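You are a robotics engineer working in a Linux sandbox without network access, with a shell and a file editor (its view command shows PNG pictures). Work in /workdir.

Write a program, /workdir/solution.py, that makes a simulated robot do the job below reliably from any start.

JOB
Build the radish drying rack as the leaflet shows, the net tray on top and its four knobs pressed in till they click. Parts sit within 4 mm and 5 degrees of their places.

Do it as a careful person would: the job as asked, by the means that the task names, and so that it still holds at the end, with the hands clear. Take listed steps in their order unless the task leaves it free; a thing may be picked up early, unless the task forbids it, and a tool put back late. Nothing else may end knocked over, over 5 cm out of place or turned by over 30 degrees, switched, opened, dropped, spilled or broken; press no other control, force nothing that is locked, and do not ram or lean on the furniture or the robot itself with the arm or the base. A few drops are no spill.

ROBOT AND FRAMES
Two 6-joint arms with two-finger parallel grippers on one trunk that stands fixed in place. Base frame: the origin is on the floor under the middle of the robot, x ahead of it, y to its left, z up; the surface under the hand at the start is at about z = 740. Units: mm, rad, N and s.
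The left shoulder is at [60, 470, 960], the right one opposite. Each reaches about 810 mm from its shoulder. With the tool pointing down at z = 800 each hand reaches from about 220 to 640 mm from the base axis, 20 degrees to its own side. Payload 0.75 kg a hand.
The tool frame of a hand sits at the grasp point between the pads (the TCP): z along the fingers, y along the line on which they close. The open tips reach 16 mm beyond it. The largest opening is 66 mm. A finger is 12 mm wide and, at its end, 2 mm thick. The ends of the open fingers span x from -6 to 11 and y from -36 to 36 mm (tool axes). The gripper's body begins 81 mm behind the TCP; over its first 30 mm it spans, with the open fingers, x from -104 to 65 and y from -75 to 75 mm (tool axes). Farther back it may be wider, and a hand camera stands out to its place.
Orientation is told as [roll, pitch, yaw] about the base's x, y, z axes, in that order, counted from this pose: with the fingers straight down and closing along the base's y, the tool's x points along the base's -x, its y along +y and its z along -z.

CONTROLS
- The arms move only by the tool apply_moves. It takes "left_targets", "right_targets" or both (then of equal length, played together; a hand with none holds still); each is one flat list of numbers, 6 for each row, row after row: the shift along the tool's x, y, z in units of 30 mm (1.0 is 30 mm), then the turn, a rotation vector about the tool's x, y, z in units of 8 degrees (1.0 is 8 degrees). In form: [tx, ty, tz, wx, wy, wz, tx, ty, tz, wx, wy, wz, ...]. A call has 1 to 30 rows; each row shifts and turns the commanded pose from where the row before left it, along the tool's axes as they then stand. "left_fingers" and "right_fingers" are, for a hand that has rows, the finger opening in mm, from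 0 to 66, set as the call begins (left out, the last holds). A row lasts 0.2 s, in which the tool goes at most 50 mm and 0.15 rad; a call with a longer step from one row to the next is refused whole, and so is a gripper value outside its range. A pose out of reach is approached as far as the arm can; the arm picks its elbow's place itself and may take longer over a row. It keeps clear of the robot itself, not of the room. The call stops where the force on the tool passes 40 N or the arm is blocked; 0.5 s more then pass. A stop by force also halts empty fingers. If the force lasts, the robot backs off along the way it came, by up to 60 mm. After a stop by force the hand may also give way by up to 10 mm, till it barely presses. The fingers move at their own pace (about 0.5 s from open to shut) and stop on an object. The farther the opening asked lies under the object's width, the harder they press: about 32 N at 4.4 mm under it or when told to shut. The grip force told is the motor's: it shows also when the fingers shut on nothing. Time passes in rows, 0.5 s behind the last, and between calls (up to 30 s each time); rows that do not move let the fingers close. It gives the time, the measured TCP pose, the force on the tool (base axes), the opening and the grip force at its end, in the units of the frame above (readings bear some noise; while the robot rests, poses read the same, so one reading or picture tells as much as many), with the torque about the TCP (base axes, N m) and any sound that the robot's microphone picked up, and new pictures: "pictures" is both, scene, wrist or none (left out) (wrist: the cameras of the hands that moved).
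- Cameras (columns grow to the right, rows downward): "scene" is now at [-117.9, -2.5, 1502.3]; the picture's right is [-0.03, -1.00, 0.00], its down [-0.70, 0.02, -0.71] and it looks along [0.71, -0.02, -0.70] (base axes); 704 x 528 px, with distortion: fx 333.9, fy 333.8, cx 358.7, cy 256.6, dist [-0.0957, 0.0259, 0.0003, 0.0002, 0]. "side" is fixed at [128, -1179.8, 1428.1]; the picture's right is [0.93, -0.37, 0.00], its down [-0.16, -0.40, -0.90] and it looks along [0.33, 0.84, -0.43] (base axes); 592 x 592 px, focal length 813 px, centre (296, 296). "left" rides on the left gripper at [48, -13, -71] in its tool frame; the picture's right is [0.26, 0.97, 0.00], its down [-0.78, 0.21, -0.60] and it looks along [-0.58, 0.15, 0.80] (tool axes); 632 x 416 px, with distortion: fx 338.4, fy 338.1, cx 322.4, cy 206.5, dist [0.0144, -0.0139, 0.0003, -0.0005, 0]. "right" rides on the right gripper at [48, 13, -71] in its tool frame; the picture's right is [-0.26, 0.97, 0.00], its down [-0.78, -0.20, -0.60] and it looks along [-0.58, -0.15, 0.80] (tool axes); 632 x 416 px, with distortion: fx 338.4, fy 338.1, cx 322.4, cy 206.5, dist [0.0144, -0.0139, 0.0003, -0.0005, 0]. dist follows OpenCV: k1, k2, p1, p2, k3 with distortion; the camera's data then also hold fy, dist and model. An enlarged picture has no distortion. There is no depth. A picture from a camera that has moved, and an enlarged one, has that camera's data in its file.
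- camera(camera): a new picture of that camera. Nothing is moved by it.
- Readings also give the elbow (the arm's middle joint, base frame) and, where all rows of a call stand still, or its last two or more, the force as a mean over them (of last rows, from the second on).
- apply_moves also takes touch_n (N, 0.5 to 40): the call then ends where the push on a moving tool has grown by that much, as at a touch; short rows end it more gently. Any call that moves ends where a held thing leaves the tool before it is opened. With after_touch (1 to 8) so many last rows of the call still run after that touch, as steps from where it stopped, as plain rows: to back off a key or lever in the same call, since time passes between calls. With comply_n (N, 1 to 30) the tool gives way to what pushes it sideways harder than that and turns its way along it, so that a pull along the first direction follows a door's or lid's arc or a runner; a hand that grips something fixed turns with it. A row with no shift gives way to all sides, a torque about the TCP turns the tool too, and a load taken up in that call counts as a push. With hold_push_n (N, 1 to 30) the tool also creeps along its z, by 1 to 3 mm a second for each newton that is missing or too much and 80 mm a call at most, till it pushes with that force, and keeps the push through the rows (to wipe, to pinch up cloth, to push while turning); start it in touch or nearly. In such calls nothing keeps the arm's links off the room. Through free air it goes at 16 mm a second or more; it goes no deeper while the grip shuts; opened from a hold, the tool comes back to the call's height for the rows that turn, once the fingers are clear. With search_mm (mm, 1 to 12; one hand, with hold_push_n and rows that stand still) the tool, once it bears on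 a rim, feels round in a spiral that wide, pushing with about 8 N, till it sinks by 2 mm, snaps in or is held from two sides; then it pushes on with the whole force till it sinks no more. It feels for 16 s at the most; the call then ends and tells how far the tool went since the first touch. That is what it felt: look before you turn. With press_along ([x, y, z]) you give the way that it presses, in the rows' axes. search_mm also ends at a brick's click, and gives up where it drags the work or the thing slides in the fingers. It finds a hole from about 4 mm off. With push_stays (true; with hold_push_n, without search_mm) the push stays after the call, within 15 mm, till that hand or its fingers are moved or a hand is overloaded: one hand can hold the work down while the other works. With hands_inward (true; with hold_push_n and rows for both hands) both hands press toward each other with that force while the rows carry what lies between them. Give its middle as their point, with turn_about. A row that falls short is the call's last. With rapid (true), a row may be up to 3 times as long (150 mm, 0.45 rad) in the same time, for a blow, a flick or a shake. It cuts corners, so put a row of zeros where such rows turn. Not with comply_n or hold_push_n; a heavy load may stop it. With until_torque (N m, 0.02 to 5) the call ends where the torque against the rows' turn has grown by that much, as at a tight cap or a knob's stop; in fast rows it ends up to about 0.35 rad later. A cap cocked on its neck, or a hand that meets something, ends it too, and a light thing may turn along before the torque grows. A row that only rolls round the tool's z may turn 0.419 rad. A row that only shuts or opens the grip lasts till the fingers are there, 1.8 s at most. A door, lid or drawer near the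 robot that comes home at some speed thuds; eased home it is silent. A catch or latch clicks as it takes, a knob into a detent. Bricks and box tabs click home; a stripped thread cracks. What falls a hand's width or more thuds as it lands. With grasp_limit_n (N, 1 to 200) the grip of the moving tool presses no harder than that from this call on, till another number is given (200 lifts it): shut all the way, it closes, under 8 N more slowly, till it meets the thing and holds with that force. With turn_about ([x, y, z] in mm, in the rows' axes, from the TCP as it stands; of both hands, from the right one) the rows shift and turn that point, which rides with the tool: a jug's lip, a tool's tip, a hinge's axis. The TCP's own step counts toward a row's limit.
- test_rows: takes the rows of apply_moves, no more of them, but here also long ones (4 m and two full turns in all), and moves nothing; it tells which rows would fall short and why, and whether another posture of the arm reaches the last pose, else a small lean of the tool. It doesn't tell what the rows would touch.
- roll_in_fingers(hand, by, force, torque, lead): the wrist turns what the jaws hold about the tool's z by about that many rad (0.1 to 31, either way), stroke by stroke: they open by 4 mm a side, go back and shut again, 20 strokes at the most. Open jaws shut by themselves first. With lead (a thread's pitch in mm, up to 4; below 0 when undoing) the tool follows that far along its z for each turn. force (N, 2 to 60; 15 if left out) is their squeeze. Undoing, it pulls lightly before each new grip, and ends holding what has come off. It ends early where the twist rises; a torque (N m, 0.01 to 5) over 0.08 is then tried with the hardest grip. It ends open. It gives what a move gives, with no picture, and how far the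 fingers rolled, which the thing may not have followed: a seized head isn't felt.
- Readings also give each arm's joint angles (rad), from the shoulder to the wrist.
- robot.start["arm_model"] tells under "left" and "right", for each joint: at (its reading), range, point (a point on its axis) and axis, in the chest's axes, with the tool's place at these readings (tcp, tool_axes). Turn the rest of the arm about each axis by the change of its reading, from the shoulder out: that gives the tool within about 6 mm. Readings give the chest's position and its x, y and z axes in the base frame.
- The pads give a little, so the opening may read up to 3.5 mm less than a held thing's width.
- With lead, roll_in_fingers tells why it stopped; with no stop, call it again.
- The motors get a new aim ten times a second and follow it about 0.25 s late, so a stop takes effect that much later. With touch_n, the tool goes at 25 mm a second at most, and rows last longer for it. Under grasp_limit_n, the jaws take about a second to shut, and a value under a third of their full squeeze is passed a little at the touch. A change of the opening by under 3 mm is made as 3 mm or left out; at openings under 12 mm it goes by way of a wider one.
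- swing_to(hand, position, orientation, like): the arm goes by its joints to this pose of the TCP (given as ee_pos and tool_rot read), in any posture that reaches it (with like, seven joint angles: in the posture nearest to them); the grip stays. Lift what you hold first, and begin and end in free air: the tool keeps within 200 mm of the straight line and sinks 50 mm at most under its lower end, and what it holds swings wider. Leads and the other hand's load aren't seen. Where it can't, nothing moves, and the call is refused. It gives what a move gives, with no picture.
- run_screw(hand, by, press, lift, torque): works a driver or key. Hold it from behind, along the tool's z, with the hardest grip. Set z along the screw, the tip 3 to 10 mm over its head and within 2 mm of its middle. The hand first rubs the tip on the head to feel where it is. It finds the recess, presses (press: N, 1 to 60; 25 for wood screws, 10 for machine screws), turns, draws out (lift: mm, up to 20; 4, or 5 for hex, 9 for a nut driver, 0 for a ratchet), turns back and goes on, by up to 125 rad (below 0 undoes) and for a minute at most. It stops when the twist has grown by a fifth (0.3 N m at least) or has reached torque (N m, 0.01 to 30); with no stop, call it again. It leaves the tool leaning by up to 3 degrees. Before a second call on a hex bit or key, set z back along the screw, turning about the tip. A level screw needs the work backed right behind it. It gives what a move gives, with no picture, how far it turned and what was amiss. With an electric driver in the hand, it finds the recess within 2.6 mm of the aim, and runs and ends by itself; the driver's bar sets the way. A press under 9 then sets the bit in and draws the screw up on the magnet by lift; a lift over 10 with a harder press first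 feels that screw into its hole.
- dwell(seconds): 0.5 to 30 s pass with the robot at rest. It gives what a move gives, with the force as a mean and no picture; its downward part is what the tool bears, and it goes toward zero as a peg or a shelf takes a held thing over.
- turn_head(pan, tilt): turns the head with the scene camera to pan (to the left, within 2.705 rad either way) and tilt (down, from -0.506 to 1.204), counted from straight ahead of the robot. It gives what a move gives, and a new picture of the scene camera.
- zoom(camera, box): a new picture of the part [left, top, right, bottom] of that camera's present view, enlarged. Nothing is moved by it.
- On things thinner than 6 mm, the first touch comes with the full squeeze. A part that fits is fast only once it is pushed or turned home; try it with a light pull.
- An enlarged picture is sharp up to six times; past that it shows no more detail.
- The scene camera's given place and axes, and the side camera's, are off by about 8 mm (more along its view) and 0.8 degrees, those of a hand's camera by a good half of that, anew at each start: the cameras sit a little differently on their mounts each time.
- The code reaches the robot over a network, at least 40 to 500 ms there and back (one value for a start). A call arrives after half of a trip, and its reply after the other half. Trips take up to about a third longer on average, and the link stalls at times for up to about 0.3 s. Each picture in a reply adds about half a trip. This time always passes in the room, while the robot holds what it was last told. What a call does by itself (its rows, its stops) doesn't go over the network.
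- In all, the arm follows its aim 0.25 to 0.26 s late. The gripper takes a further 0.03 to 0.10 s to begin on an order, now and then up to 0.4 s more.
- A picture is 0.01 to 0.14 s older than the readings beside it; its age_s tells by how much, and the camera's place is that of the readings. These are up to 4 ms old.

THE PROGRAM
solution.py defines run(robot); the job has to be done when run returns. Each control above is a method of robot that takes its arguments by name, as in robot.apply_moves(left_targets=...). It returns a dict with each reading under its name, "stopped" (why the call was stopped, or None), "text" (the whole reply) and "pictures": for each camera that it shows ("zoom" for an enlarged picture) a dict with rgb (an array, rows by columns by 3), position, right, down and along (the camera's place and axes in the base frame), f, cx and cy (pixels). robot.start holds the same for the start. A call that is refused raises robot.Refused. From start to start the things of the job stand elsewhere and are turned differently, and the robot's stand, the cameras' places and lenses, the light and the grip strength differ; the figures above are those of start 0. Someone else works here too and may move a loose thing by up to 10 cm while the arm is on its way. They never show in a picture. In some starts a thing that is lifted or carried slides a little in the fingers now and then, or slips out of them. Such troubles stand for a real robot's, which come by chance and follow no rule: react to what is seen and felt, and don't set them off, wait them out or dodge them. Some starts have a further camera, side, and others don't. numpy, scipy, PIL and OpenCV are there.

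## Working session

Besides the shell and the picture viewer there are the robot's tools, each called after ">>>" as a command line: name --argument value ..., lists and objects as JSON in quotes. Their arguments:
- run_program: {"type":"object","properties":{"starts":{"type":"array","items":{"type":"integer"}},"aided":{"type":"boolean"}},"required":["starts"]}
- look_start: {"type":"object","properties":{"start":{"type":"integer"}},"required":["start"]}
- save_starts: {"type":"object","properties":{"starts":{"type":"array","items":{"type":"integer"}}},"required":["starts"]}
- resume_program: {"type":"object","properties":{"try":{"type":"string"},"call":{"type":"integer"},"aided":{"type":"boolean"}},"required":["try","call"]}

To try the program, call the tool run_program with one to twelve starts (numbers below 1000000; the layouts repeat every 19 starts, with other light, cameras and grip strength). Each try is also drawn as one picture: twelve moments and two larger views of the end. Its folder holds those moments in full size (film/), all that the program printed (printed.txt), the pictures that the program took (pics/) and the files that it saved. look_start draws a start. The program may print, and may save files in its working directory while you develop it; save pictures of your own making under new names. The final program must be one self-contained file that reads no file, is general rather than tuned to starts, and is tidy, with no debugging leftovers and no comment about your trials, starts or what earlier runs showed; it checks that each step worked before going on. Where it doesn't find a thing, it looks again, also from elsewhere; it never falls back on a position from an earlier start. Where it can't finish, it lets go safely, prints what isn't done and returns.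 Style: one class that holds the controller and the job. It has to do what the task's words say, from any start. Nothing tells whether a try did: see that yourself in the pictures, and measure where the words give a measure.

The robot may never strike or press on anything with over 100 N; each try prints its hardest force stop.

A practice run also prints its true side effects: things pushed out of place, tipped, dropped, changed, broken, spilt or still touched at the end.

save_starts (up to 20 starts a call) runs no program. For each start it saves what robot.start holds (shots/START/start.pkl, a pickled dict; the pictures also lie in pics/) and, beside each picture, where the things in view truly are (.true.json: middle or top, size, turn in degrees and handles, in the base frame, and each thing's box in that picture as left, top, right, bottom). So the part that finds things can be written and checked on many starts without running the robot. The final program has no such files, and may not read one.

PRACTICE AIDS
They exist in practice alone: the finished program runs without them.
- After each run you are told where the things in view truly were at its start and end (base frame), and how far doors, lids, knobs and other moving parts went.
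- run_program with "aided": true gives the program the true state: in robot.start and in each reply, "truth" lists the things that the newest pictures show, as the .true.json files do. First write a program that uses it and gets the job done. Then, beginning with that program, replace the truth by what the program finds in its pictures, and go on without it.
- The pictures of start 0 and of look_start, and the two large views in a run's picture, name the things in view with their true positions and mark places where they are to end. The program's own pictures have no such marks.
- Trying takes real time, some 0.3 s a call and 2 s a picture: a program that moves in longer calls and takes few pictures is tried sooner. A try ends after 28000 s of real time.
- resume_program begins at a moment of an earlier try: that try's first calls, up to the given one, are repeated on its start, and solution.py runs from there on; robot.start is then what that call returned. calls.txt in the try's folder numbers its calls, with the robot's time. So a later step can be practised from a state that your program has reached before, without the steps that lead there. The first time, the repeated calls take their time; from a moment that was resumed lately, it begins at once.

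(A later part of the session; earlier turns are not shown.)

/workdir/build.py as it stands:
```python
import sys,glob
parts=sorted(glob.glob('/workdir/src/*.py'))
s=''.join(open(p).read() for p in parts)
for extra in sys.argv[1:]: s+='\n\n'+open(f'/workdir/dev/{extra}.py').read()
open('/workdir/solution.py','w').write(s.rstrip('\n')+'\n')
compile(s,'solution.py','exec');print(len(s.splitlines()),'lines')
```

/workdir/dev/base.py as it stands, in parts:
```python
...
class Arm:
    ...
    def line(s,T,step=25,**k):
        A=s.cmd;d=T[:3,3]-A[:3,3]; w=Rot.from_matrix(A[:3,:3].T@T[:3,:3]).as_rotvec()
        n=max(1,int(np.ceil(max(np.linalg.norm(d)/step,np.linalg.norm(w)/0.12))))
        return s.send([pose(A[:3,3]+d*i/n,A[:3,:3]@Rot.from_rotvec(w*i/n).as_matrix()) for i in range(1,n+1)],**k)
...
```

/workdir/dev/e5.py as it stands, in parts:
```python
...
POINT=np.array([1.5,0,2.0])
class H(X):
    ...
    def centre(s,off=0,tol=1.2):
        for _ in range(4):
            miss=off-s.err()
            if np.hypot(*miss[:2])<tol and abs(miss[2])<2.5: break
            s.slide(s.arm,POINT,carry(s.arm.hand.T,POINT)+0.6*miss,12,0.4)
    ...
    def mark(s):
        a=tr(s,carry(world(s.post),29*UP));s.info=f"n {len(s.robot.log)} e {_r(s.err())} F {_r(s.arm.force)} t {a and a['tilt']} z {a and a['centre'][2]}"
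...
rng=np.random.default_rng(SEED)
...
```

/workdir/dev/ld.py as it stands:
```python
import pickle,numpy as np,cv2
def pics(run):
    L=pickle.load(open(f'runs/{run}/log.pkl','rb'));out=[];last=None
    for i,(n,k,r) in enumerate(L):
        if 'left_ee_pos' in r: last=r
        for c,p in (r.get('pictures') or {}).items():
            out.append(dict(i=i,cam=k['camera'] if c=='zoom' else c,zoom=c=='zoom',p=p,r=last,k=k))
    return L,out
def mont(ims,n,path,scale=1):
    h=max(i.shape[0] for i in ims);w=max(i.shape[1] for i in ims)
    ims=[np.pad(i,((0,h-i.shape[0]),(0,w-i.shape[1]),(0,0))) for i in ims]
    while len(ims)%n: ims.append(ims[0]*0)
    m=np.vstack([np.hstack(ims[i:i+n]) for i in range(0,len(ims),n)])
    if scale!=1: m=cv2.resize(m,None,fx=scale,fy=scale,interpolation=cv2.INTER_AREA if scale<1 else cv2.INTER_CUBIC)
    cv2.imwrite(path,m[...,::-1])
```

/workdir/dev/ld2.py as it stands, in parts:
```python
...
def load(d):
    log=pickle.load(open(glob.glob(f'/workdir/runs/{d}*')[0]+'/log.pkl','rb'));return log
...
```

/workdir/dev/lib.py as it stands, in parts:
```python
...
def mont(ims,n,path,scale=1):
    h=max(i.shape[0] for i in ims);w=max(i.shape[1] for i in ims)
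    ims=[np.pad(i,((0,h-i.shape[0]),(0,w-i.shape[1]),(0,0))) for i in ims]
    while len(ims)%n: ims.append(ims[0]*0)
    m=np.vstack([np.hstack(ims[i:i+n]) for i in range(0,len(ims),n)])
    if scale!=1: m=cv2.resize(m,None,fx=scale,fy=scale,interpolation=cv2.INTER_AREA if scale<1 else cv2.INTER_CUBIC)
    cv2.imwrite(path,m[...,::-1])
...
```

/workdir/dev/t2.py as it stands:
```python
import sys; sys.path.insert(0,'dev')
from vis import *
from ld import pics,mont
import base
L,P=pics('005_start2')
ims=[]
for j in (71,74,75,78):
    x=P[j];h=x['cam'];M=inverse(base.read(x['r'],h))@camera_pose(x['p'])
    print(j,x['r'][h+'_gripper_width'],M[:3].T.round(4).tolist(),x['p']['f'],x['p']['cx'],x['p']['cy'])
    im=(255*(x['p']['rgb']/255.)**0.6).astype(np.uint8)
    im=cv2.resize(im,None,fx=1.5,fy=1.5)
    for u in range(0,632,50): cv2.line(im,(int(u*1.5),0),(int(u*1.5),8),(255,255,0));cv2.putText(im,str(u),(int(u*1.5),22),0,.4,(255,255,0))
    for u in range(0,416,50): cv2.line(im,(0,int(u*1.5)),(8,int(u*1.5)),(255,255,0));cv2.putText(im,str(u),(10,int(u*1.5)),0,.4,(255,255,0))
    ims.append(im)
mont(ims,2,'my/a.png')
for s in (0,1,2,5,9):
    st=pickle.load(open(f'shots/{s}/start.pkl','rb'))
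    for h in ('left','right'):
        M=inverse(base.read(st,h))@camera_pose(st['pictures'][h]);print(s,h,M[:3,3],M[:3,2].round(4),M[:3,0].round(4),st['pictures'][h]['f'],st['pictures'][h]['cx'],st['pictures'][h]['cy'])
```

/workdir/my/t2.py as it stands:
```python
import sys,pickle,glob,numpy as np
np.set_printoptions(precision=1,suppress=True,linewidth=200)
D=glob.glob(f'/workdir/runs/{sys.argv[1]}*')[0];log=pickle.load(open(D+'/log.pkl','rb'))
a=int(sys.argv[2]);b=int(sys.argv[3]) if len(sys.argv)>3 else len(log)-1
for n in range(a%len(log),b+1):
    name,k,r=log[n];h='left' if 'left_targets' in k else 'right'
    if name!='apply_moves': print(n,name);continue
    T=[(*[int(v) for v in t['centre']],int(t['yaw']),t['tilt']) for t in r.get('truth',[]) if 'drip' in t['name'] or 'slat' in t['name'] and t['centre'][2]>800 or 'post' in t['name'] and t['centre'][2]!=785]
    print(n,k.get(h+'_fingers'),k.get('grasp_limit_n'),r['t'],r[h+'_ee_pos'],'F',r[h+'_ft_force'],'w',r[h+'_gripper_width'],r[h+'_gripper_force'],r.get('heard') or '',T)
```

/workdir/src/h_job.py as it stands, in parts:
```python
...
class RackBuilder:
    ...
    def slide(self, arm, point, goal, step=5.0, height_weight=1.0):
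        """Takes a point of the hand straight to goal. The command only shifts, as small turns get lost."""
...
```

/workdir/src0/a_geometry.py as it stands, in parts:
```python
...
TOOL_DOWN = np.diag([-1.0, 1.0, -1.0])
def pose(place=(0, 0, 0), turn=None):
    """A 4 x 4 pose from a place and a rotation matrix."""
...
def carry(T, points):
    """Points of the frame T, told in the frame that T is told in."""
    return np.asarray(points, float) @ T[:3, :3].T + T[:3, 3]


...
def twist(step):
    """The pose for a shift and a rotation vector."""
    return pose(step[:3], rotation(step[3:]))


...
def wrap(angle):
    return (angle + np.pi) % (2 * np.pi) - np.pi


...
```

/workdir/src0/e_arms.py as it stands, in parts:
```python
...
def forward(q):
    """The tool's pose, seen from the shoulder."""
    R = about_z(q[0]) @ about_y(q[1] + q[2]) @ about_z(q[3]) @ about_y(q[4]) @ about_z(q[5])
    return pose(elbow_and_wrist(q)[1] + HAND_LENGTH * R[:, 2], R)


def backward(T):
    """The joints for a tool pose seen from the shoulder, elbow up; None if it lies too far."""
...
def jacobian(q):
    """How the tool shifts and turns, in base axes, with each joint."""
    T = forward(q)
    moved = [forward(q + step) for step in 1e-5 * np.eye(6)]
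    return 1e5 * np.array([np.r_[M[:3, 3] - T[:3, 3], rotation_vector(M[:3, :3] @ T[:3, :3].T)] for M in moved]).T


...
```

```bash
cd /workdir && python my/t2.py 050 1 | cut -c1-190
```

```text
1 None None 379.8 [393.2, 127.8, 814.1] F [-0.5, 0.1, 8.6] w 17.2 32.9  [(463, 14, 756, 93, 0), (525, 127, 801, -118, 0), (389, 121, 801, -117, 1)]
2 30 None 381.2 [392.7, 129.0, 810.4] F [0.2, 0.4, 0.0] w 30.2 0.0  [(463, 14, 756, 93, 0), (525, 127, 801, -118, 0), (390, 120, 801, -117, 0)]
3 38 None 382.5 [392.5, 129.3, 809.7] F [-0.7, 0.8, -0.1] w 38.2 0.0  [(463, 14, 756, 93, 0), (525, 127, 801, -118, 0), (390, 120, 801, -117, 0)]
4 None None 383.5 [392.5, 129.4, 809.5] F [-0.7, 1.3, 0.4] w 38.2 0.1  [(463, 14, 756, 93, 0), (525, 127, 801, -118, 0), (390, 120, 801, -117, 0)]
5 None None 384.8 [393.2, 128.9, 813.1] F [-1.1, 1.9, -0.9] w 38.2 0.1  [(463, 14, 756, 93, 0), (525, 127, 801, -118, 0), (390, 120, 801, -117, 0)]
6 None None 385.8 [391.4, 125.6, 813.6] F [-0.5, -0.1, 0.4] w 38.2 0.1  [(463, 14, 756, 93, 0), (525, 127, 801, -118, 0), (390, 120, 801, -117, 0)]
7 None None 386.8 [391.1, 124.4, 813.6] F [0.0, 0.2, 0.8] w 38.2 0.2  [(463, 14, 756, 93, 0), (525, 127, 801, -118, 0), (390, 120, 801, -117, 0)]
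8 None None 387.7 [390.2, 123.5, 813.7] F [-0.6, 0.2, 1.2] w 38.2 0.0  [(463, 14, 756, 93, 0), (525, 127, 801, -118, 0), (390, 120, 801, -117, 0)]
9 26 None 389.1 [390.7, 123.4, 813.7] F [0.0, 0.4, 1.1] w 26.2 0.1  [(463, 14, 756, 93, 0), (525, 127, 801, -118, 0), (389, 119, 801, -117, 1)]
10 38 None 390.7 [390.6, 123.4, 813.6] F [-1.0, 0.5, 0.2] w 38.2 0.1  [(463, 14, 756, 93, 0), (525, 127, 801, -118, 0), (389, 120, 801, -117, 0)]
11 26 None 392.0 [390.5, 122.5, 813.6] F [0.6, -0.1, 0.6] w 26.2 0.0  [(460, 15, 756, 95, 0), (463, 202, 752, 61, 85), (383, 118, 801, -115, 0)]
12 38 None 393.4 [390.5, 122.5, 813.4] F [0.8, 1.0, 1.4] w 38.2 0.1  [(460, 15, 756, 95, 0), (532, 209, 750, -172, 90), (384, 118, 801, -115, 0)]
13 38 None 394.6 [390.4, 122.6, 813.3] F [-0.1, 1.7, 0.9] w 38.2 0.0  [(460, 15, 756, 95, 0), (532, 209, 750, -172, 90), (384, 118, 801, -115, 0)]
14 None None 395.5 [390.4, 122.6, 813.2] F [-0.2, 0.5, 1.3] w 38.2 0.0  [(460, 15, 756, 95, 0), (532, 209, 750, -172, 90), (384, 118, 801, -115, 0)]
15 26 None 397.1 [390.2, 122.7, 813.1] F [-0.9, 1.1, 0.3] w 26.2 0.1  [(460, 15, 756, 95, 0), (532, 209, 750, -172, 90), (384, 118, 801, -115, 0)]
16 38 None 398.6 [389.9, 123.0, 812.9] F [-0.9, -0.7, 0.1] w 38.2 0.0  [(460, 15, 756, 95, 0), (532, 209, 750, -172, 90), (384, 118, 801, -115, 0)]
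17 26 None 400.0 [389.8, 123.2, 812.7] F [0.3, 1.4, -0.3] w 26.2 0.0  [(460, 15, 756, 95, 0), (532, 209, 750, -172, 90), (384, 118, 801, -115, 0)]
18 38 None 401.4 [389.6, 123.2, 812.3] F [-0.8, 1.2, 1.0] w 38.2 0.1  [(460, 15, 756, 95, 0), (532, 209, 750, -172, 90), (384, 118, 801, -115, 0)]
19 26 None 402.7 [389.8, 122.6, 812.4] F [-0.7, 0.7, 0.5] w 26.2 0.0  [(460, 15, 756, 95, 0), (532, 209, 750, -172, 90), (384, 118, 801, -115, 0)]
20 38 None 404.3 [389.6, 122.8, 812.2] F [-0.1, 0.2, 0.0] w 38.2 0.1  [(460, 15, 756, 95, 0), (532, 209, 750, -172, 90), (384, 118, 801, -115, 0)]
21 26 None 405.7 [389.4, 123.0, 812.1] F [-0.4, 1.0, -1.3] w 26.2 0.2  [(460, 15, 756, 95, 0), (532, 209, 750, -172, 90), (384, 118, 801, -115, 0)]
22 38 None 407.2 [388.8, 122.5, 812.0] F [0.2, -0.4, 0.2] w 38.2 0.1  [(460, 15, 756, 95, 0), (532, 209, 750, -172, 90), (384, 118, 801, -115, 0)]
23 26 None 408.6 [389.7, 123.5, 812.1] F [-0.4, 0.3, 1.0] w 26.2 0.2  [(460, 15, 756, 95, 0), (532, 209, 750, -172, 90), (384, 118, 801, -115, 0)]
24 38 None 410.0 [388.9, 122.8, 811.8] F [-0.5, -0.5, 0.0] w 38.2 0.0  [(460, 15, 756, 95, 0), (532, 209, 750, -172, 90), (384, 118, 801, -115, 0)]
25 26 None 411.4 [389.9, 123.6, 811.9] F [-0.1, 0.3, 0.3] w 26.2 0.1  [(460, 15, 756, 95, 0), (532, 209, 750, -172, 90), (384, 118, 801, -115, 0)]
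26 38 None 412.9 [389.0, 123.2, 811.6] F [0.3, 0.3, 0.9] w 38.2 0.1  [(460, 15, 756, 95, 0), (532, 209, 750, -172, 90), (384, 118, 801, -115, 0)]
27 26 None 414.1 [389.7, 122.5, 811.9] F [0.2, -0.2, 0.7] w 26.2 0.1  [(460, 15, 756, 95, 0), (532, 209, 750, -172, 90), (384, 118, 801, -115, 0)]
28 38 None 415.5 [389.5, 123.3, 811.5] F [-1.0, 0.6, -0.5] w 38.2 0.1  [(460, 15, 756, 95, 0), (532, 209, 750, -172, 90), (384, 118, 801, -115, 0)]
29 26 None 416.8 [389.0, 122.9, 811.4] F [-0.7, -0.8, 0.7] w 26.2 0.1  [(460, 15, 756, 95, 0), (532, 209, 750, -172, 90), (384, 118, 801, -115, 0)]
30 38 None 418.2 [389.9, 123.7, 811.3] F [0.4, 0.7, 0.3] w 38.2 0.1  [(460, 15, 756, 95, 0), (532, 209, 750, -172, 90), (384, 118, 801, -115, 0)]
31 None None 419.2 [388.8, 124.7, 812.9] F [-0.6, 1.4, -1.1] w 38.2 0.1  [(460, 15, 756, 95, 0), (532, 209, 750, -172, 90), (384, 118, 801, -115, 0)]
32 None None 420.1 [391.9, 127.6, 814.7] F [-0.3, -0.7, -2.8] w 38.2 0.1  [(460, 15, 756, 95, 0), (532, 209, 750, -172, 90), (384, 118, 801, -115, 0)]
33 None None 421.1 [391.8, 127.5, 815.3] F [1.4, -1.2, -0.9] w 38.2 0.0  [(460, 15, 756, 95, 0), (532, 209, 750, -172, 90), (384, 118, 801, -115, 0)]
34 None None 422.1 [390.8, 128.2, 813.7] F [3.1, -3.3, -1.7] w 38.2 0.1  [(460, 15, 756, 95, 0), (532, 209, 750, -172, 90), (384, 118, 801, -115, 0)]
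35 26 None 423.4 [390.8, 128.2, 813.7] F [1.5, -3.4, -1.3] w 26.2 0.0  [(460, 15, 756, 95, 0), (532, 209, 750, -172, 90), (384, 119, 801, -116, 0)]
36 38 None 424.8 [390.9, 128.2, 813.7] F [2.0, -3.1, -1.1] w 38.2 0.0  [(460, 15, 756, 95, 0), (532, 209, 750, -172, 90), (384, 119, 801, -116, 0)]
37 26 None 426.2 [391.6, 129.3, 813.5] F [1.2, -2.2, -1.5] w 26.2 0.0  [(460, 15, 756, 95, 0), (532, 209, 750, -172, 90), (385, 120, 801, -116, 2)]
38 38 None 427.7 [390.8, 128.6, 814.0] F [2.4, -1.6, -1.1] w 38.2 0.0  [(460, 15, 756, 95, 0), (532, 209, 750, -172, 90), (384, 119, 801, -116, 0)]
39 26 None 428.9 [391.3, 129.1, 814.1] F [1.3, -2.2, -0.4] w 26.2 0.0  [(460, 15, 756, 95, 0), (532, 209, 750, -172, 90), (385, 119, 801, -117, 1)]
40 38 None 430.3 [390.7, 128.8, 814.2] F [2.0, -2.0, -0.5] w 38.2 0.1  [(460, 15, 756, 95, 0), (532, 209, 750, -172, 90), (384, 119, 801, -117, 0)]
41 26 None 431.6 [391.6, 129.5, 814.4] F [1.1, -1.0, -0.6] w 26.2 0.1  [(460, 15, 756, 95, 0), (532, 209, 750, -172, 90), (385, 120, 801, -117, 2)]
42 38 None 433.2 [391.3, 129.4, 814.5] F [1.5, -1.3, -0.9] w 38.2 0.1  [(460, 15, 756, 95, 0), (532, 209, 750, -172, 90), (384, 119, 801, -117, 0)]
43 26 None 434.4 [390.1, 128.2, 814.7] F [0.2, -1.9, -1.1] w 26.2 0.0  [(461, 17, 756, 94, 0), (532, 209, 750, -172, 90), (386, 121, 801, -116, 0)]
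44 38 None 435.9 [391.3, 129.4, 814.7] F [1.2, -1.1, -1.7] w 38.2 0.1  [(460, 17, 756, 94, 0), (532, 209, 750, -172, 90), (379, 120, 811, -126, 17)]
```

```bash
cd /workdir && cat > dev/cfg5.py <<'EOF'
SEED,RUN,CALL=1,'044_start80',166
def probe(s,k):
    s.centre(0,0.6)
    def f(w,**kw):
        t=s.robot.t;s.f(w,**kw);r=s.robot.log[-1][2];return f"{w}{kw.get('grasp_limit_n','')and '/'+str(kw['grasp_limit_n'])}:{r['left_gripper_width']},{r['left_gripper_force']}"
    for w in (17,18,18.5,19,19.5,20): print(f(0),f(w),f(w))
    print(f(0),*[f(w) for w in (14,15,16,17,18,19,20,21,22)])
    print(f(0),*[f(w) for w in (12,15.3,18.6,21.7)])
    print(f(0,grasp_limit_n=1),*[f(w) for w in (18.6,21.7)])
    print(s.robot.log[-1][2]['text'][-300:])
CONDS=[('probe',1,probe)]
EOF
python build.py dbg w e5
```

```text
2106 lines
```

>>> resume_program --try "044_start80" --call 166 --aided true

```text
start 80: the program ran to its end; ended at 436 s after 44 calls; force stops 0; side effects: none; picture: runs/051_start80/film.png
truly, at the start (base frame, mm): drip tray middle [512.0, -11.0, 756.0], turned 163.0 degrees; slatted tray middle [552.0, 510.0, 756.0], turned 90.0 degrees; net tray middle [522.0, -398.0, 756.0], turned 90.0 degrees; bamboo post middle [498.0, 272.0, 785.0], turned -92.0 degrees; bamboo post middle [528.0, -178.0, 785.0], turned -95.0 degrees; bamboo post middle [546.0, 270.0, 785.0], turned -92.0 degrees; bamboo post middle [576.0, -182.0, 785.0], turned -95.0 degrees; bamboo post middle [594.0, 268.0, 785.0], turned -92.0 degrees; bamboo post middle [624.0, -186.0, 785.0], turned -95.0 degrees; bamboo post middle [642.0, 267.0, 785.0], turned -92.0 degrees; bamboo post middle [672.0, -190.0, 785.0], turned -95.0 degrees; corner knob middle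 [414.0, 180.0, 752.0], turned -51.0 degrees; corner knob middle [383.0, -283.0, 752.0], turned 149.0 degrees; corner knob middle [658.0, 146.0, 752.0], turned -154.0 degrees; corner knob middle [334.0, -58.0, 752.0], turned -57.0 degrees; peg board middle [552.0, -180.0, 748.0], turned -95.0 degrees
truly, at the end (base frame, mm): drip tray middle [463.0, 14.0, 756.0], turned 93.0 degrees; slatted tray middle [552.0, 510.0, 756.0], turned 90.0 degrees; net tray middle [522.0, -398.0, 756.0], turned 90.0 degrees; bamboo post middle [525.0, 127.0, 801.0], turned -118.0 degrees; bamboo post middle [528.0, -178.0, 785.0], turned -95.0 degrees; bamboo post middle [389.0, 120.0, 801.0], turned -117.0 degrees; bamboo post middle [576.0, -182.0, 785.0], turned -95.0 degrees; bamboo post middle [594.0, 269.0, 785.0], turned -92.0 degrees; bamboo post middle [624.0, -186.0, 785.0], turned -95.0 degrees; bamboo post middle [642.0, 267.0, 785.0], turned -92.0 degrees; bamboo post middle [672.0, -190.0, 785.0], turned -95.0 degrees; corner knob middle [414.0, 180.0, 752.0], turned -51.0 degrees; corner knob middle [383.0, -283.0, 752.0], turned 149.0 degrees; corner knob middle [400.0, 363.0, 752.0], turned 90.0 degrees; corner knob middle [334.0, -58.0, 752.0], turned -57.0 degrees; peg board middle [522.0, 271.0, 748.0], turned -92.0 degrees
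0:17.2,33.3 17:17.2,33.3 17:17.2,32.8
0:17.2,32.8 18:18.3,0.7 18:18.3,0.1
0:17.2,32.3 18.5:18.3,0.5 18.5:18.3,0.1
0:17.2,28.9 19:19.3,0.0 19:19.3,0.1
0:17.2,32.8 19.5:19.1,0.1 19.5:19.1,0.2
0:17.2,33.2 20:20.2,0.1 20:20.2,0.0
0:17.2,32.9 14:17.4,17.7 15:17.6,13.9 16:17.6,10.4 17:18.1,4.3 18:18.3,0.4 19:18.3,1.3 20:18.3,0.6 21:21.2,0.1 22:21.2,0.1
0:17.2,33.3 12:17.2,32.7 15.3:17.6,12.0 18.6:18.7,0.0 21.7:21.6,0.1
0/1:18.1,3.1 18.6:18.3,0.3 21.7:21.2,0.0
0.0
right_joint angles: [-0.55, -0.176, 0.0, 1.759, -0.056, 1.506, 0.016]
right_elbow: [64.9, -473.0, 1266.1]
left joints allow a turn about the tool's z of: [3.142, -2.793]
chest position: [-0.0, 0.1, 960.0]
chest axes: [[1.0, 0.0, 0.0], [0.0, 1.0, 0.0], [0.0, 0.0, 1.0]]
head pan, tilt: [0.0, 0.85]
probe 1 pops 0
```

```bash
cd /workdir && cat > dev/cfg5.py <<'EOF'
SEED,RUN,CALL=1,'044_start80',166
def cyc(lat,dz,steps=(15,17,18)):
    def f(s,k):
        s.centre(0,1.0);s.f(0);a=rng.random()*6.283
        if lat or dz: s.slide(s.arm,POINT,carry(s.arm.hand.T,POINT)+(lat*np.cos(a),lat*np.sin(a),dz))
        for w in steps: s.f(w,1)
        s.mark();s.info+=f' w {s.arm.width}'
        s.f(38,4)
    return f
CONDS=[('still',50,cyc(0,0)),('push1.5',40,cyc(0,-1.5)),('lift1',40,cyc(0,1)),('lat1',40,cyc(1,0)),('lat2',40,cyc(2,0))]
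EOF
python build.py dbg w e5
```

```text
2106 lines
```

>>> resume_program --try "044_start80" --call 166 --aided true

```text
start 80: the program ran to its end; ended at 651 s after 207 calls; force stops 0; side effects: none; picture: runs/052_start80/film.png
truly, at the start (base frame, mm): drip tray middle [512.0, -11.0, 756.0], turned 163.0 degrees; slatted tray middle [552.0, 510.0, 756.0], turned 90.0 degrees; net tray middle [522.0, -398.0, 756.0], turned 90.0 degrees; bamboo post middle [498.0, 272.0, 785.0], turned -92.0 degrees; bamboo post middle [528.0, -178.0, 785.0], turned -95.0 degrees; bamboo post middle [546.0, 270.0, 785.0], turned -92.0 degrees; bamboo post middle [576.0, -182.0, 785.0], turned -95.0 degrees; bamboo post middle [594.0, 268.0, 785.0], turned -92.0 degrees; bamboo post middle [624.0, -186.0, 785.0], turned -95.0 degrees; bamboo post middle [642.0, 267.0, 785.0], turned -92.0 degrees; bamboo post middle [672.0, -190.0, 785.0], turned -95.0 degrees; corner knob middle [414.0, 180.0, 752.0], turned -51.0 degrees; corner knob middle [383.0, -283.0, 752.0], turned 149.0 degrees; corner knob middle [658.0, 146.0, 752.0], turned -154.0 degrees; corner knob middle [334.0, -58.0, 752.0], turned -57.0 degrees; peg board middle [552.0, -180.0, 748.0], turned -95.0 degrees
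truly, at the end (base frame, mm): drip tray middle [462.0, 19.0, 756.0], turned 93.0 degrees; slatted tray middle [552.0, 510.0, 756.0], turned 90.0 degrees; net tray middle [522.0, -398.0, 756.0], turned 90.0 degrees; bamboo post middle [608.0, 64.0, 750.0], turned -128.0 degrees; bamboo post middle [528.0, -178.0, 785.0], turned -95.0 degrees; bamboo post middle [351.0, 186.0, 750.0], turned -112.0 degrees; bamboo post middle [576.0, -182.0, 785.0], turned -95.0 degrees; bamboo post middle [594.0, 269.0, 785.0], turned -92.0 degrees; bamboo post middle [624.0, -186.0, 785.0], turned -95.0 degrees; bamboo post middle [642.0, 267.0, 785.0], turned -92.0 degrees; bamboo post middle [672.0, -190.0, 785.0], turned -95.0 degrees; corner knob middle [414.0, 180.0, 752.0], turned -51.0 degrees; corner knob middle [383.0, -283.0, 752.0], turned 149.0 degrees; corner knob middle [400.0, 363.0, 752.0], turned 90.0 degrees; corner knob middle [334.0, -58.0, 752.0], turned -57.0 degrees; peg board middle [522.0, 271.0, 748.0], turned -92.0 degrees
POP still 26 n 196 e -1.0 0.9 -2.2 F 1.4 -1.4 -0.2 t 2 z 801.0 w 18.3 [(196, 'thud')] 3
POP still 27 n 207 e 0.5 -0.8 2.5 F 1.9 -2.2 -0.7 t 2 z 801.0 w 18.3 [] 2
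end gone
```

```bash
cd /workdir; grep -E "TRIAL" runs/052*/dbg.txt | awk 'NR%10==2' | cut -c1-220 | head -30; python my/t2.py 052 -7
```

```text
TRIAL still 1 n 18 e 0.1 0.8 1.9 F 0.2 -0.5 -0.1 t 0 z 801.0 w 18.3 dyaw 0.0  
TRIAL still 11 n 94 e 0.5 -0.2 1.4 F 0.5 0.2 -0.1 t 0 z 801.0 w 18.3 dyaw 0.0  
TRIAL still 21 n 163 e -1.1 0.0 2.4 F 1.7 -2.1 0.0 t 0 z 801.0 w 18.3 dyaw 1.0  
201 None None 642.6 [389.9, 129.9, 815.4] F [0.4, 0.3, -1.4] w 38.2 0.2  [(459, 20, 756, 94, 0), (608, 64, 750, -128, 90), (383, 125, 801, -116, 0)]
202 None None 643.6 [389.5, 129.3, 816.8] F [1.9, -2.1, -2.3] w 38.2 0.1  [(459, 20, 756, 94, 0), (608, 64, 750, -128, 90), (383, 125, 801, -116, 0)]
203 0 None 645.0 [389.4, 129.7, 816.5] F [1.1, -2.1, -0.3] w 17.2 32.9  [(459, 20, 756, 94, 0), (608, 64, 750, -128, 90), (383, 125, 801, -116, 0)]
204 15 None 646.4 [389.4, 129.5, 816.7] F [1.1, -2.1, -0.1] w 17.6 11.5  [(459, 20, 756, 94, 0), (608, 64, 750, -128, 90), (383, 125, 801, -116, 0)]
205 17 None 647.4 [389.0, 129.2, 816.5] F [1.5, -1.0, -0.1] w 18.1 4.5  [(459, 20, 756, 94, 0), (608, 64, 750, -128, 90), (383, 124, 801, -116, 0)]
206 18 None 648.9 [388.3, 130.3, 816.1] F [1.9, -2.2, -0.7] w 18.3 1.3  [(459, 20, 756, 94, 0), (608, 64, 750, -128, 90), (383, 125, 801, -117, 2)]
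207 38 None 650.7 [388.6, 130.4, 816.5] F [1.7, -1.6, -1.8] w 38.2 0.1  [(462, 19, 756, 93, 0), (608, 64, 750, -128, 90), (349, 182, 750, 68, 90)]
```

```bash
cd /workdir && grep -E "TRIAL" runs/052*/dbg.txt | cut -c12-100; python my/t2.py 052 189 197
```

```text
 0 n 11 e 1.2 0.0 1.4 F -0.4 0.3 1.2 t 1 z 801.0 w 18.3 dyaw 0.0  
 1 n 18 e 0.1 0.8 1.9 F 0.2 -0.5 -0.1 t 0 z 801.0 w 18.3 dyaw 0.0  
 2 n 23 e -0.5 0.0 2.5 F -1.2 1.1 -1.0 t 0 z 801.0 w 18.3 dyaw 1.0  
 3 n 32 e 0.2 -0.5 3.5 F -0.2 1.2 -1.3 t 0 z 801.0 w 18.3 dyaw -1.0  
 4 n 41 e 0.0 0.7 4.3 F 1.6 -2.2 -0.2 t 0 z 801.0 w 18.3 dyaw 0.0  
 5 n 48 e -1.1 0.8 0.7 F 0.1 -0.8 1.0 t 0 z 801.0 w 18.3 dyaw 0.0  
 6 n 56 e 0.9 -1.1 -2.0 F -0.3 1.0 1.4 t 0 z 801.0 w 18.3 dyaw 0.0  
 7 n 64 e 1.3 -1.0 1.3 F -0.7 -0.5 -0.2 t 0 z 801.0 w 18.3 dyaw 0.0  
 8 n 73 e -0.5 1.4 0.1 F 0.2 -0.4 0.9 t 0 z 801.0 w 18.3 dyaw 0.0  
 9 n 80 e -0.2 0.7 -0.5 F -0.2 0.2 2.4 t 0 z 801.0 w 18.3 dyaw 0.0  
 10 n 85 e -0.5 0.8 -1.0 F -0.2 0.0 1.5 t 0 z 801.0 w 18.3 dyaw 0.0  
 11 n 94 e 0.5 -0.2 1.4 F 0.5 0.2 -0.1 t 0 z 801.0 w 18.3 dyaw 0.0  
 12 n 99 e -0.0 -1.7 2.1 F -0.1 0.5 0.0 t 1 z 801.0 w 18.5 dyaw 0.0  
 13 n 107 e 0.6 0.4 3.2 F 1.4 -1.5 -0.8 t 0 z 801.0 w 18.3 dyaw 0.0  
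 14 n 116 e 0.8 -0.7 5.1 F -0.6 -0.8 -0.1 t 0 z 801.0 w 18.3 dyaw 0.0  
 15 n 125 e -1.1 0.6 -2.1 F -1.0 2.2 0.7 t 0 z 801.0 w 18.3 dyaw 0.0  
 16 n 130 e -0.4 0.3 -1.7 F -0.4 -0.2 -0.3 t 0 z 801.0 w 18.3 dyaw 0.0  
 17 n 135 e -0.4 0.0 -1.5 F 0.3 -0.2 0.4 t 0 z 801.0 w 18.3 dyaw 0.0  
 18 n 140 e -1.3 -0.6 -1.4 F -0.8 0.3 -0.1 t 1 z 801.0 w 18.3 dyaw 0.0  
 19 n 148 e 1.3 -0.4 1.6 F -0.6 0.5 0.0 t 1 z 801.0 w 18.3 dyaw 0.0  
 20 n 156 e -0.6 -0.6 3.2 F -0.5 -0.7 -0.7 t 1 z 801.0 w 18.3 dyaw 0.0  
 21 n 163 e -1.1 0.0 2.4 F 1.7 -2.1 0.0 t 0 z 801.0 w 18.3 dyaw 1.0  
 22 n 169 e -0.2 -0.2 2.2 F 0.3 -1.5 0.3 t 0 z 801.0 w 18.3 dyaw 0.0  
 23 n 174 e -0.3 0.3 1.5 F 0.6 -0.1 0.7 t 0 z 801.0 w 18.3 dyaw -1.0  
 24 n 179 e -0.1 0.7 1.2 F -0.6 1.0 0.5 t 0 z 801.0 w 18.3 dyaw 0.0  
 25 n 187 e -0.6 0.9 -1.3 F 0.3 0.1 0.4 t 0 z 801.0 w 18.3 dyaw 0.0  
 26 n 196 e -1.0 0.9 -2.2 F 1.4 -1.4 -0.2 t 2 z 801.0 w 18.3 dyaw -12.0 [(196, 'thud')] B
 27 n 207 e 0.5 -0.8 2.5 F 1.9 -2.2 -0.7 t 2 z 801.0 w 18.3 dyaw None  BIG
189 None None 627.8 [393.5, 128.1, 811.6] F [-0.3, 0.4, 0.0] w 38.2 0.1  [(463, 13, 756, 93, 0), (526, 126, 801, -118, 0), (390, 120, 801, -117, 0)]
190 None None 628.7 [393.4, 128.1, 811.6] F [-0.6, -0.1, -0.6] w 38.2 0.0  [(463, 13, 756, 93, 0), (526, 126, 801, -118, 0), (390, 120, 801, -117, 0)]
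191 None None 629.7 [393.0, 127.7, 811.5] F [0.1, 0.7, 0.8] w 38.2 0.2  [(463, 13, 756, 93, 0), (526, 126, 801, -118, 0), (390, 120, 801, -117, 0)]
192 0 None 631.1 [392.7, 127.4, 811.3] F [0.2, 0.0, 3.3] w 17.2 33.7  [(463, 13, 756, 93, 0), (526, 126, 801, -118, 0), (390, 119, 801, -117, 0)]
193 15 None 632.5 [393.1, 127.8, 811.3] F [0.3, 0.0, 1.3] w 17.6 11.1  [(463, 13, 756, 93, 0), (526, 126, 801, -118, 0), (390, 120, 801, -117, 0)]
194 17 None 634.0 [393.1, 127.8, 811.3] F [1.4, -0.9, 1.4] w 18.1 4.5  [(463, 13, 756, 93, 0), (526, 126, 801, -118, 0), (390, 120, 801, -117, 0)]
195 18 None 635.5 [393.4, 127.7, 811.3] F [1.4, -1.4, -0.2] w 18.3 0.5  [(463, 13, 756, 93, 0), (526, 126, 801, -118, 0), (391, 119, 801, -117, 2)]
196 38 None 637.2 [393.1, 127.9, 811.1] F [0.6, 0.8, -0.6] w 38.2 0.0 thud [(460, 18, 756, 94, 0), (608, 64, 750, -128, 90), (384, 123, 803, -129, 1)]
197 38 None 638.4 [393.0, 128.0, 811.0] F [-0.2, -0.1, -0.4] w 38.2 0.1  [(459, 20, 756, 94, 0), (608, 64, 750, -128, 90), (383, 125, 801, -116, 0)]
```

```bash
cd /workdir && python - <<'EOF'
import pickle,numpy as np
np.set_printoptions(precision=1,suppress=True,linewidth=200)
from scipy.spatial.transform import Rotation
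log=pickle.load(open('runs/050_start80/log.pkl','rb'))
q0=np.array(log[12][2]['left_joint angles'])
for n in range(12,31):
    k,r=log[n][1:];print(n,k.get('left_fingers'),len(k['left_targets'])//6,r['t'],r['left_ee_pos'],(np.array(r['left_joint angles'])-q0)[[0,1,3,4,5,6]]*1000,r['left_ft_force'],r.get('left_mean force'),r['left_torque'])
EOF
```

```text
12 38 3 393.4 [390.5, 122.5, 813.4] [0. 0. 0. 0. 0. 0.] [0.8, 1.0, 1.4] [-0.32, -0.05, 0.45] [-0.05, -0.04, -0.04]
13 38 2 394.6 [390.4, 122.6, 813.3] [0. 0. 0. 0. 0. 0.] [-0.1, 1.7, 0.9] [-0.67, 1.07, 0.76] [-0.04, -0.06, 0.02]
14 None 1 395.5 [390.4, 122.6, 813.2] [0. 0. 0. 0. 0. 0.] [-0.2, 0.5, 1.3] [-0.75, 0.99, 0.49] [-0.09, 0.0, 0.0]
15 26 2 397.1 [390.2, 122.7, 813.1] [0. 0. 0. 0. 2. 0.] [-0.9, 1.1, 0.3] [-0.36, 0.8, 0.56] [-0.03, -0.04, 0.01]
16 38 3 398.6 [389.9, 123.0, 812.9] [0. 0. 0. 0. 4. 0.] [-0.9, -0.7, 0.1] [-0.6, 0.98, 0.45] [-0.07, -0.06, -0.02]
17 26 2 400.0 [389.8, 123.2, 812.7] [ 0.  0.  0. -2.  6.  0.] [0.3, 1.4, -0.3] [-0.74, 0.86, 0.42] [-0.04, -0.03, 0.0]
18 38 3 401.4 [389.6, 123.2, 812.3] [ 0.  1.  0. -2.  7.  0.] [-0.8, 1.2, 1.0] [-0.77, 0.65, 0.41] [-0.07, -0.07, -0.01]
19 26 2 402.7 [389.8, 122.6, 812.4] [ 2.  1.  0.  0.  2. -7.] [-0.7, 0.7, 0.5] [-0.7, 0.42, 0.57] [-0.07, -0.05, -0.05]
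20 38 3 404.3 [389.6, 122.8, 812.2] [ 2.  1.  0.  0.  4. -7.] [-0.1, 0.2, 0.0] [-0.59, 1.08, 0.22] [-0.05, -0.01, -0.03]
21 26 2 405.7 [389.4, 123.0, 812.1] [ 2.  1.  0.  0.  6. -5.] [-0.4, 1.0, -1.3] [-0.65, 0.93, 0.46] [-0.06, -0.07, -0.03]
22 38 3 407.2 [388.8, 122.5, 812.0] [  2.   1.   0.   8.   6. -14.] [0.2, -0.4, 0.2] [-0.17, 0.32, 0.26] [0.05, 0.02, -0.01]
23 26 2 408.6 [389.7, 123.5, 812.1] [ 2.  1.  0. -2.  6. -3.] [-0.4, 0.3, 1.0] [0.18, 0.01, 0.35] [-0.02, -0.01, 0.02]
24 38 3 410.0 [388.9, 122.8, 811.8] [ 2.  1.  0.  5.  6. -9.] [-0.5, -0.5, 0.0] [0.1, 0.04, 0.34] [0.05, 0.05, -0.05]
25 26 2 411.4 [389.9, 123.6, 811.9] [ 2.  1.  0. -6.  6.  2.] [-0.1, 0.3, 0.3] [0.11, 0.06, 0.03] [0.0, -0.01, 0.0]
26 38 3 412.9 [389.0, 123.2, 811.6] [ 2.  1.  0.  1.  6. -2.] [0.3, 0.3, 0.9] [-0.19, 0.02, 0.45] [0.06, 0.01, -0.01]
27 26 2 414.1 [389.7, 122.5, 811.9] [2. 1. 0. 0. 0. 0.] [0.2, -0.2, 0.7] [0.39, -0.42, 0.48] [0.05, 0.05, 0.03]
28 38 3 415.5 [389.5, 123.3, 811.5] [2. 1. 0. 0. 4. 2.] [-1.0, 0.6, -0.5] [-0.2, 0.21, 0.33] [-0.06, -0.04, -0.02]
29 26 2 416.8 [389.0, 122.9, 811.4] [ 2.  3.  0.  3.  4. -5.] [-0.7, -0.8, 0.7] [-0.27, 0.48, 0.43] [0.0, 0.02, -0.05]
30 38 3 418.2 [389.9, 123.7, 811.3] [ 2.  3.  0. -7.  4.  4.] [0.4, 0.7, 0.3] [0.02, -0.08, 0.27] [0.01, 0.0, -0.01]
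```

```bash
cd /workdir && cat dev/lib.py | head -30; cat dev/ld2.py | head -20; ls my
```

```text
import glob,time,pickle,json,sys
import os
for _p in sorted(glob.glob(os.environ.get('SRC','/workdir/src')+'/*.py')): exec(compile(open(_p).read(),_p,'exec'))
np.set_printoptions(precision=2,suppress=True,linewidth=170)
def draw(view,groups,scale=2):
    im=cv2.resize(view.rgb.clip(0,255).astype(np.uint8),None,fx=scale,fy=scale,interpolation=cv2.INTER_CUBIC)
    for g in groups:
        if g.view is not view: continue
        ok=(g.weight>0)&(np.abs(edge_gaps(g))<1.3) if hasattr(g,'weight') else np.ones(len(g.points),bool)
        for p,o in zip(edge_pixels(g),ok):
            cv2.circle(im,tuple(int(x) for x in np.round(((p+.5)*scale-.5)*16)),14 if scale<3 else 24,(0,255,0) if o else (255,0,255),-1,cv2.LINE_AA,4)
    return im
def mont(ims,n,path,scale=1):
    h=max(i.shape[0] for i in ims);w=max(i.shape[1] for i in ims)
    ims=[np.pad(i,((0,h-i.shape[0]),(0,w-i.shape[1]),(0,0))) for i in ims]
    while len(ims)%n: ims.append(ims[0]*0)
    m=np.vstack([np.hstack(ims[i:i+n]) for i in range(0,len(ims),n)])
    if scale!=1: m=cv2.resize(m,None,fx=scale,fy=scale,interpolation=cv2.INTER_AREA if scale<1 else cv2.INTER_CUBIC)
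    cv2.imwrite(path,m[...,::-1])
def truth_things(T):
    out=[];seen=set()
    for t in T:
        c=np.array(t['centre']);a=np.radians(t['yaw']);n=t['name']
        if (n,tuple(c)) in seen: continue
        seen.add((n,tuple(c)))
        if 'tray' in n: out.append(part(n,pose(c-[0,0,16],about_z(a))))
        elif 'knob' in n:
            R=about_z(a+np.pi)@about_y(np.pi/2);out.append(part('knob',pose(c-4.5*R[:,2],R)))
    P=np.array(sorted({tuple(t['centre']) for t in T if 'post' in t['name']}));dy=[o for o in out if o.kind=='drip tray'][0].T[1,3]
    for side in (P[P[:,1]>dy],P[P[:,1]<dy]):
from lib import *
def load(d):
    log=pickle.load(open(glob.glob(f'/workdir/runs/{d}*')[0]+'/log.pkl','rb'));return log
def pic(log,n,k=None):
    p=log[n][2]['pictures'];p=p[k] if k else list(p.values())[0]
    return cv2.imdecode(p['rgb'],1) if p['rgb'].ndim<3 else p['rgb']
def fits(d,ns,path='/workdir/my/a.png',n=3,scale=.55):
    D=glob.glob(f'/workdir/runs/{d}*')[0]
    mont([cv2.imread(f)[...,::-1] for k in ns for f in sorted(glob.glob(f'{D}/fit_{k:04d}*'))],n,path,scale)
a.png
b.png
c.png
c1.py
col.py
ed1.py
err2.pkl
g.png
i1.py
i2.py
k1.py
kfit.py
l1.py
l2.py
l3.py
l4.py
l5.py
l6.py
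m.png
mont0.png
mont1.png
mount2.pkl
p1.py
p2.py
p3.py
p4.py
p5.py
plan_0.png
plan_1.png
plan_10.png
plan_11.png
plan_12.png
plan_13.png
plan_14.png
plan_15.png
plan_16.png
plan_17.png
plan_18.png
plan_2.png
plan_3.png
plan_4.png
plan_5.png
plan_6.png
plan_7.png
plan_8.png
plan_9.png
r1.py
r1a.txt
r1b.txt
s1.py
s2.py
s3.py
s4.py
state_010_start2_137.pkl
state_016_start2_25.pkl
sv_021_start1.jpg
sv_021_start3.jpg
t1.py
t2.py
tmp
v1.py
views2.pkl
```

```bash
cd /workdir && cat > dev/jl.py <<'EOF'
from lib import *
def joint_log(d,h):
    """per apply_moves call of hand h: n, aim, q, tau, rows"""
    log=pickle.load(open(glob.glob(f'/workdir/runs/{d}*')[0]+'/log.pkl','rb'));sh=np.array([60.,470*(1 if h=='left' else -1),960])
    def Q(r): return backward(pose(r[h+'_ee_pos']-sh,Rotation.from_euler('xyz',r[h+'_tool_rot']).as_matrix()@TOOL_DOWN))
    A=forward(Q(log[0][2]));out=[]
    for n,(name,k,r) in enumerate(log):
        if name!='apply_moves' or h+'_targets' not in k: continue
        rows=np.array(k[h+'_targets']).reshape(-1,6)*np.r_[np.full(3,30),np.full(3,np.radians(8))]
        for row in rows: A=A@twist(row)
        q=Q(r)
        if r['stopped'] or 'out of reach' in r['text']: A=forward(q)
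        W=np.r_[r[h+'_ft_force'],np.array(r[h+'_torque'])*1000]
        a=backward(A)
        if a is None: continue
        out.append(SimpleNamespace(n=n,aim=q+wrap(a-q),q=q,tau=jacobian(q).T@W,W=W,rows=rows,k=k,r=r,j=np.array(r[h+'_joint angles'])))
    return out
EOF
cd dev && cat > ../my/j1.py <<'EOF'
import sys;sys.path.insert(0,'/workdir/dev')
from jl import *
import matplotlib
EOF
python -c "import matplotlib" ; python - <<'EOF'
from jl import *
ims=[]
for d,h in (('044_start84','left'),('044_start85','right')):
    L=joint_log(d,h);e=np.array([l.aim-l.q for l in L])*1000;t=-np.array([l.tau for l in L])/1000
    for j in range(6):
        A=np.c_[e[:,j],np.ones(len(e))];c=np.linalg.lstsq(A,t[:,j],rcond=None)[0]
        print(d,j,'K',round(c[0]*1000),'off',round(c[1],2),'res',(A@c-t[:,j]).std().round(3),'e pct',np.percentile(e[:,j],[1,10,50,90,99]).round(1),'tau pct',np.percentile(t[:,j],[1,10,50,90,99]).round(2))
        im=np.full((300,300,3),255,np.uint8);sx=max(np.abs(e[:,j]).max(),1);sy=np.abs(t[:,j]).max()
        for x,y in zip(e[:,j],t[:,j]): cv2.circle(im,(int(150+140*x/sx),int(150-140*y/sy)),1,(0,0,0),-1)
        cv2.putText(im,f'{j} {sx:.0f}mrad {sy:.2f}Nm',(5,15),0,.5,(255,0,0));cv2.line(im,(150,0),(150,300),(200,200,255));cv2.line(im,(0,150),(300,150),(200,200,255));ims.append(im)
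mont(ims,6,'/workdir/my/a.png',.8)
EOF
```

```text
044_start84 0 K 13 off 0.01 res 0.264 e pct [-10.1  -6.3  -2.1   3.6   8.5] tau pct [-0.64 -0.35  0.01  0.32  0.58]
044_start84 1 K 54 off 0.35 res 0.996 e pct [-28.2 -18.8   2.6  10.5  16.8] tau pct [-1.34 -0.62  0.12  1.33  4.59]
044_start84 2 K 65 off -0.19 res 0.664 e pct [-11.3  -5.9   5.3  13.6  22.3] tau pct [-1.36 -0.87  0.14  0.93  2.76]
044_start84 3 K 0 off 0.02 res 0.104 e pct [-7.6 -4.8  2.6 23.6 30.2] tau pct [-0.23 -0.1   0.02  0.13  0.27]
044_start84 4 K 13 off -0.02 res 0.377 e pct [-15.6 -10.3  -3.6   2.4   9.5] tau pct [-0.91 -0.58 -0.05  0.43  0.85]
044_start84 5 K 0 off 0.0 res 0.03 e pct [-21.  -14.1  -3.    6.6  11.7] tau pct [-0.05 -0.03  0.    0.03  0.07]
044_start85 0 K 9 off 0.01 res 0.359 e pct [-8.6 -4.7 -0.2  3.7  8.8] tau pct [-0.83 -0.41  0.01  0.44  0.87]
044_start85 1 K 37 off 0.45 res 1.128 e pct [-32.5 -26.   -4.4   8.4  17.7] tau pct [-1.57 -0.99  0.02  1.11  4.76]
044_start85 2 K 60 off -0.01 res 0.829 e pct [-17.   -9.1   0.5  13.4  25.4] tau pct [-1.69 -1.1   0.07  1.2   3.24]
044_start85 3 K 2 off 0.02 res 0.12 e pct [-28.3 -23.5  -6.3   1.    4.8] tau pct [-0.31 -0.13  0.01  0.16  0.33]
044_start85 4 K -4 off -0.03 res 0.597 e pct [-20.2 -11.4  -3.1   4.1  10. ] tau pct [-1.23 -0.83  0.02  0.78  1.2 ]
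044_start85 5 K 0 off -0.0 res 0.026 e pct [-12.6  -6.9   2.5  12.5  23.7] tau pct [-0.06 -0.03  0.    0.03  0.05]Traceback (most recent call last):
  File "<string>", line 1, in <module>
    import matplotlib
ModuleNotFoundError: No module named 'matplotlib'
```

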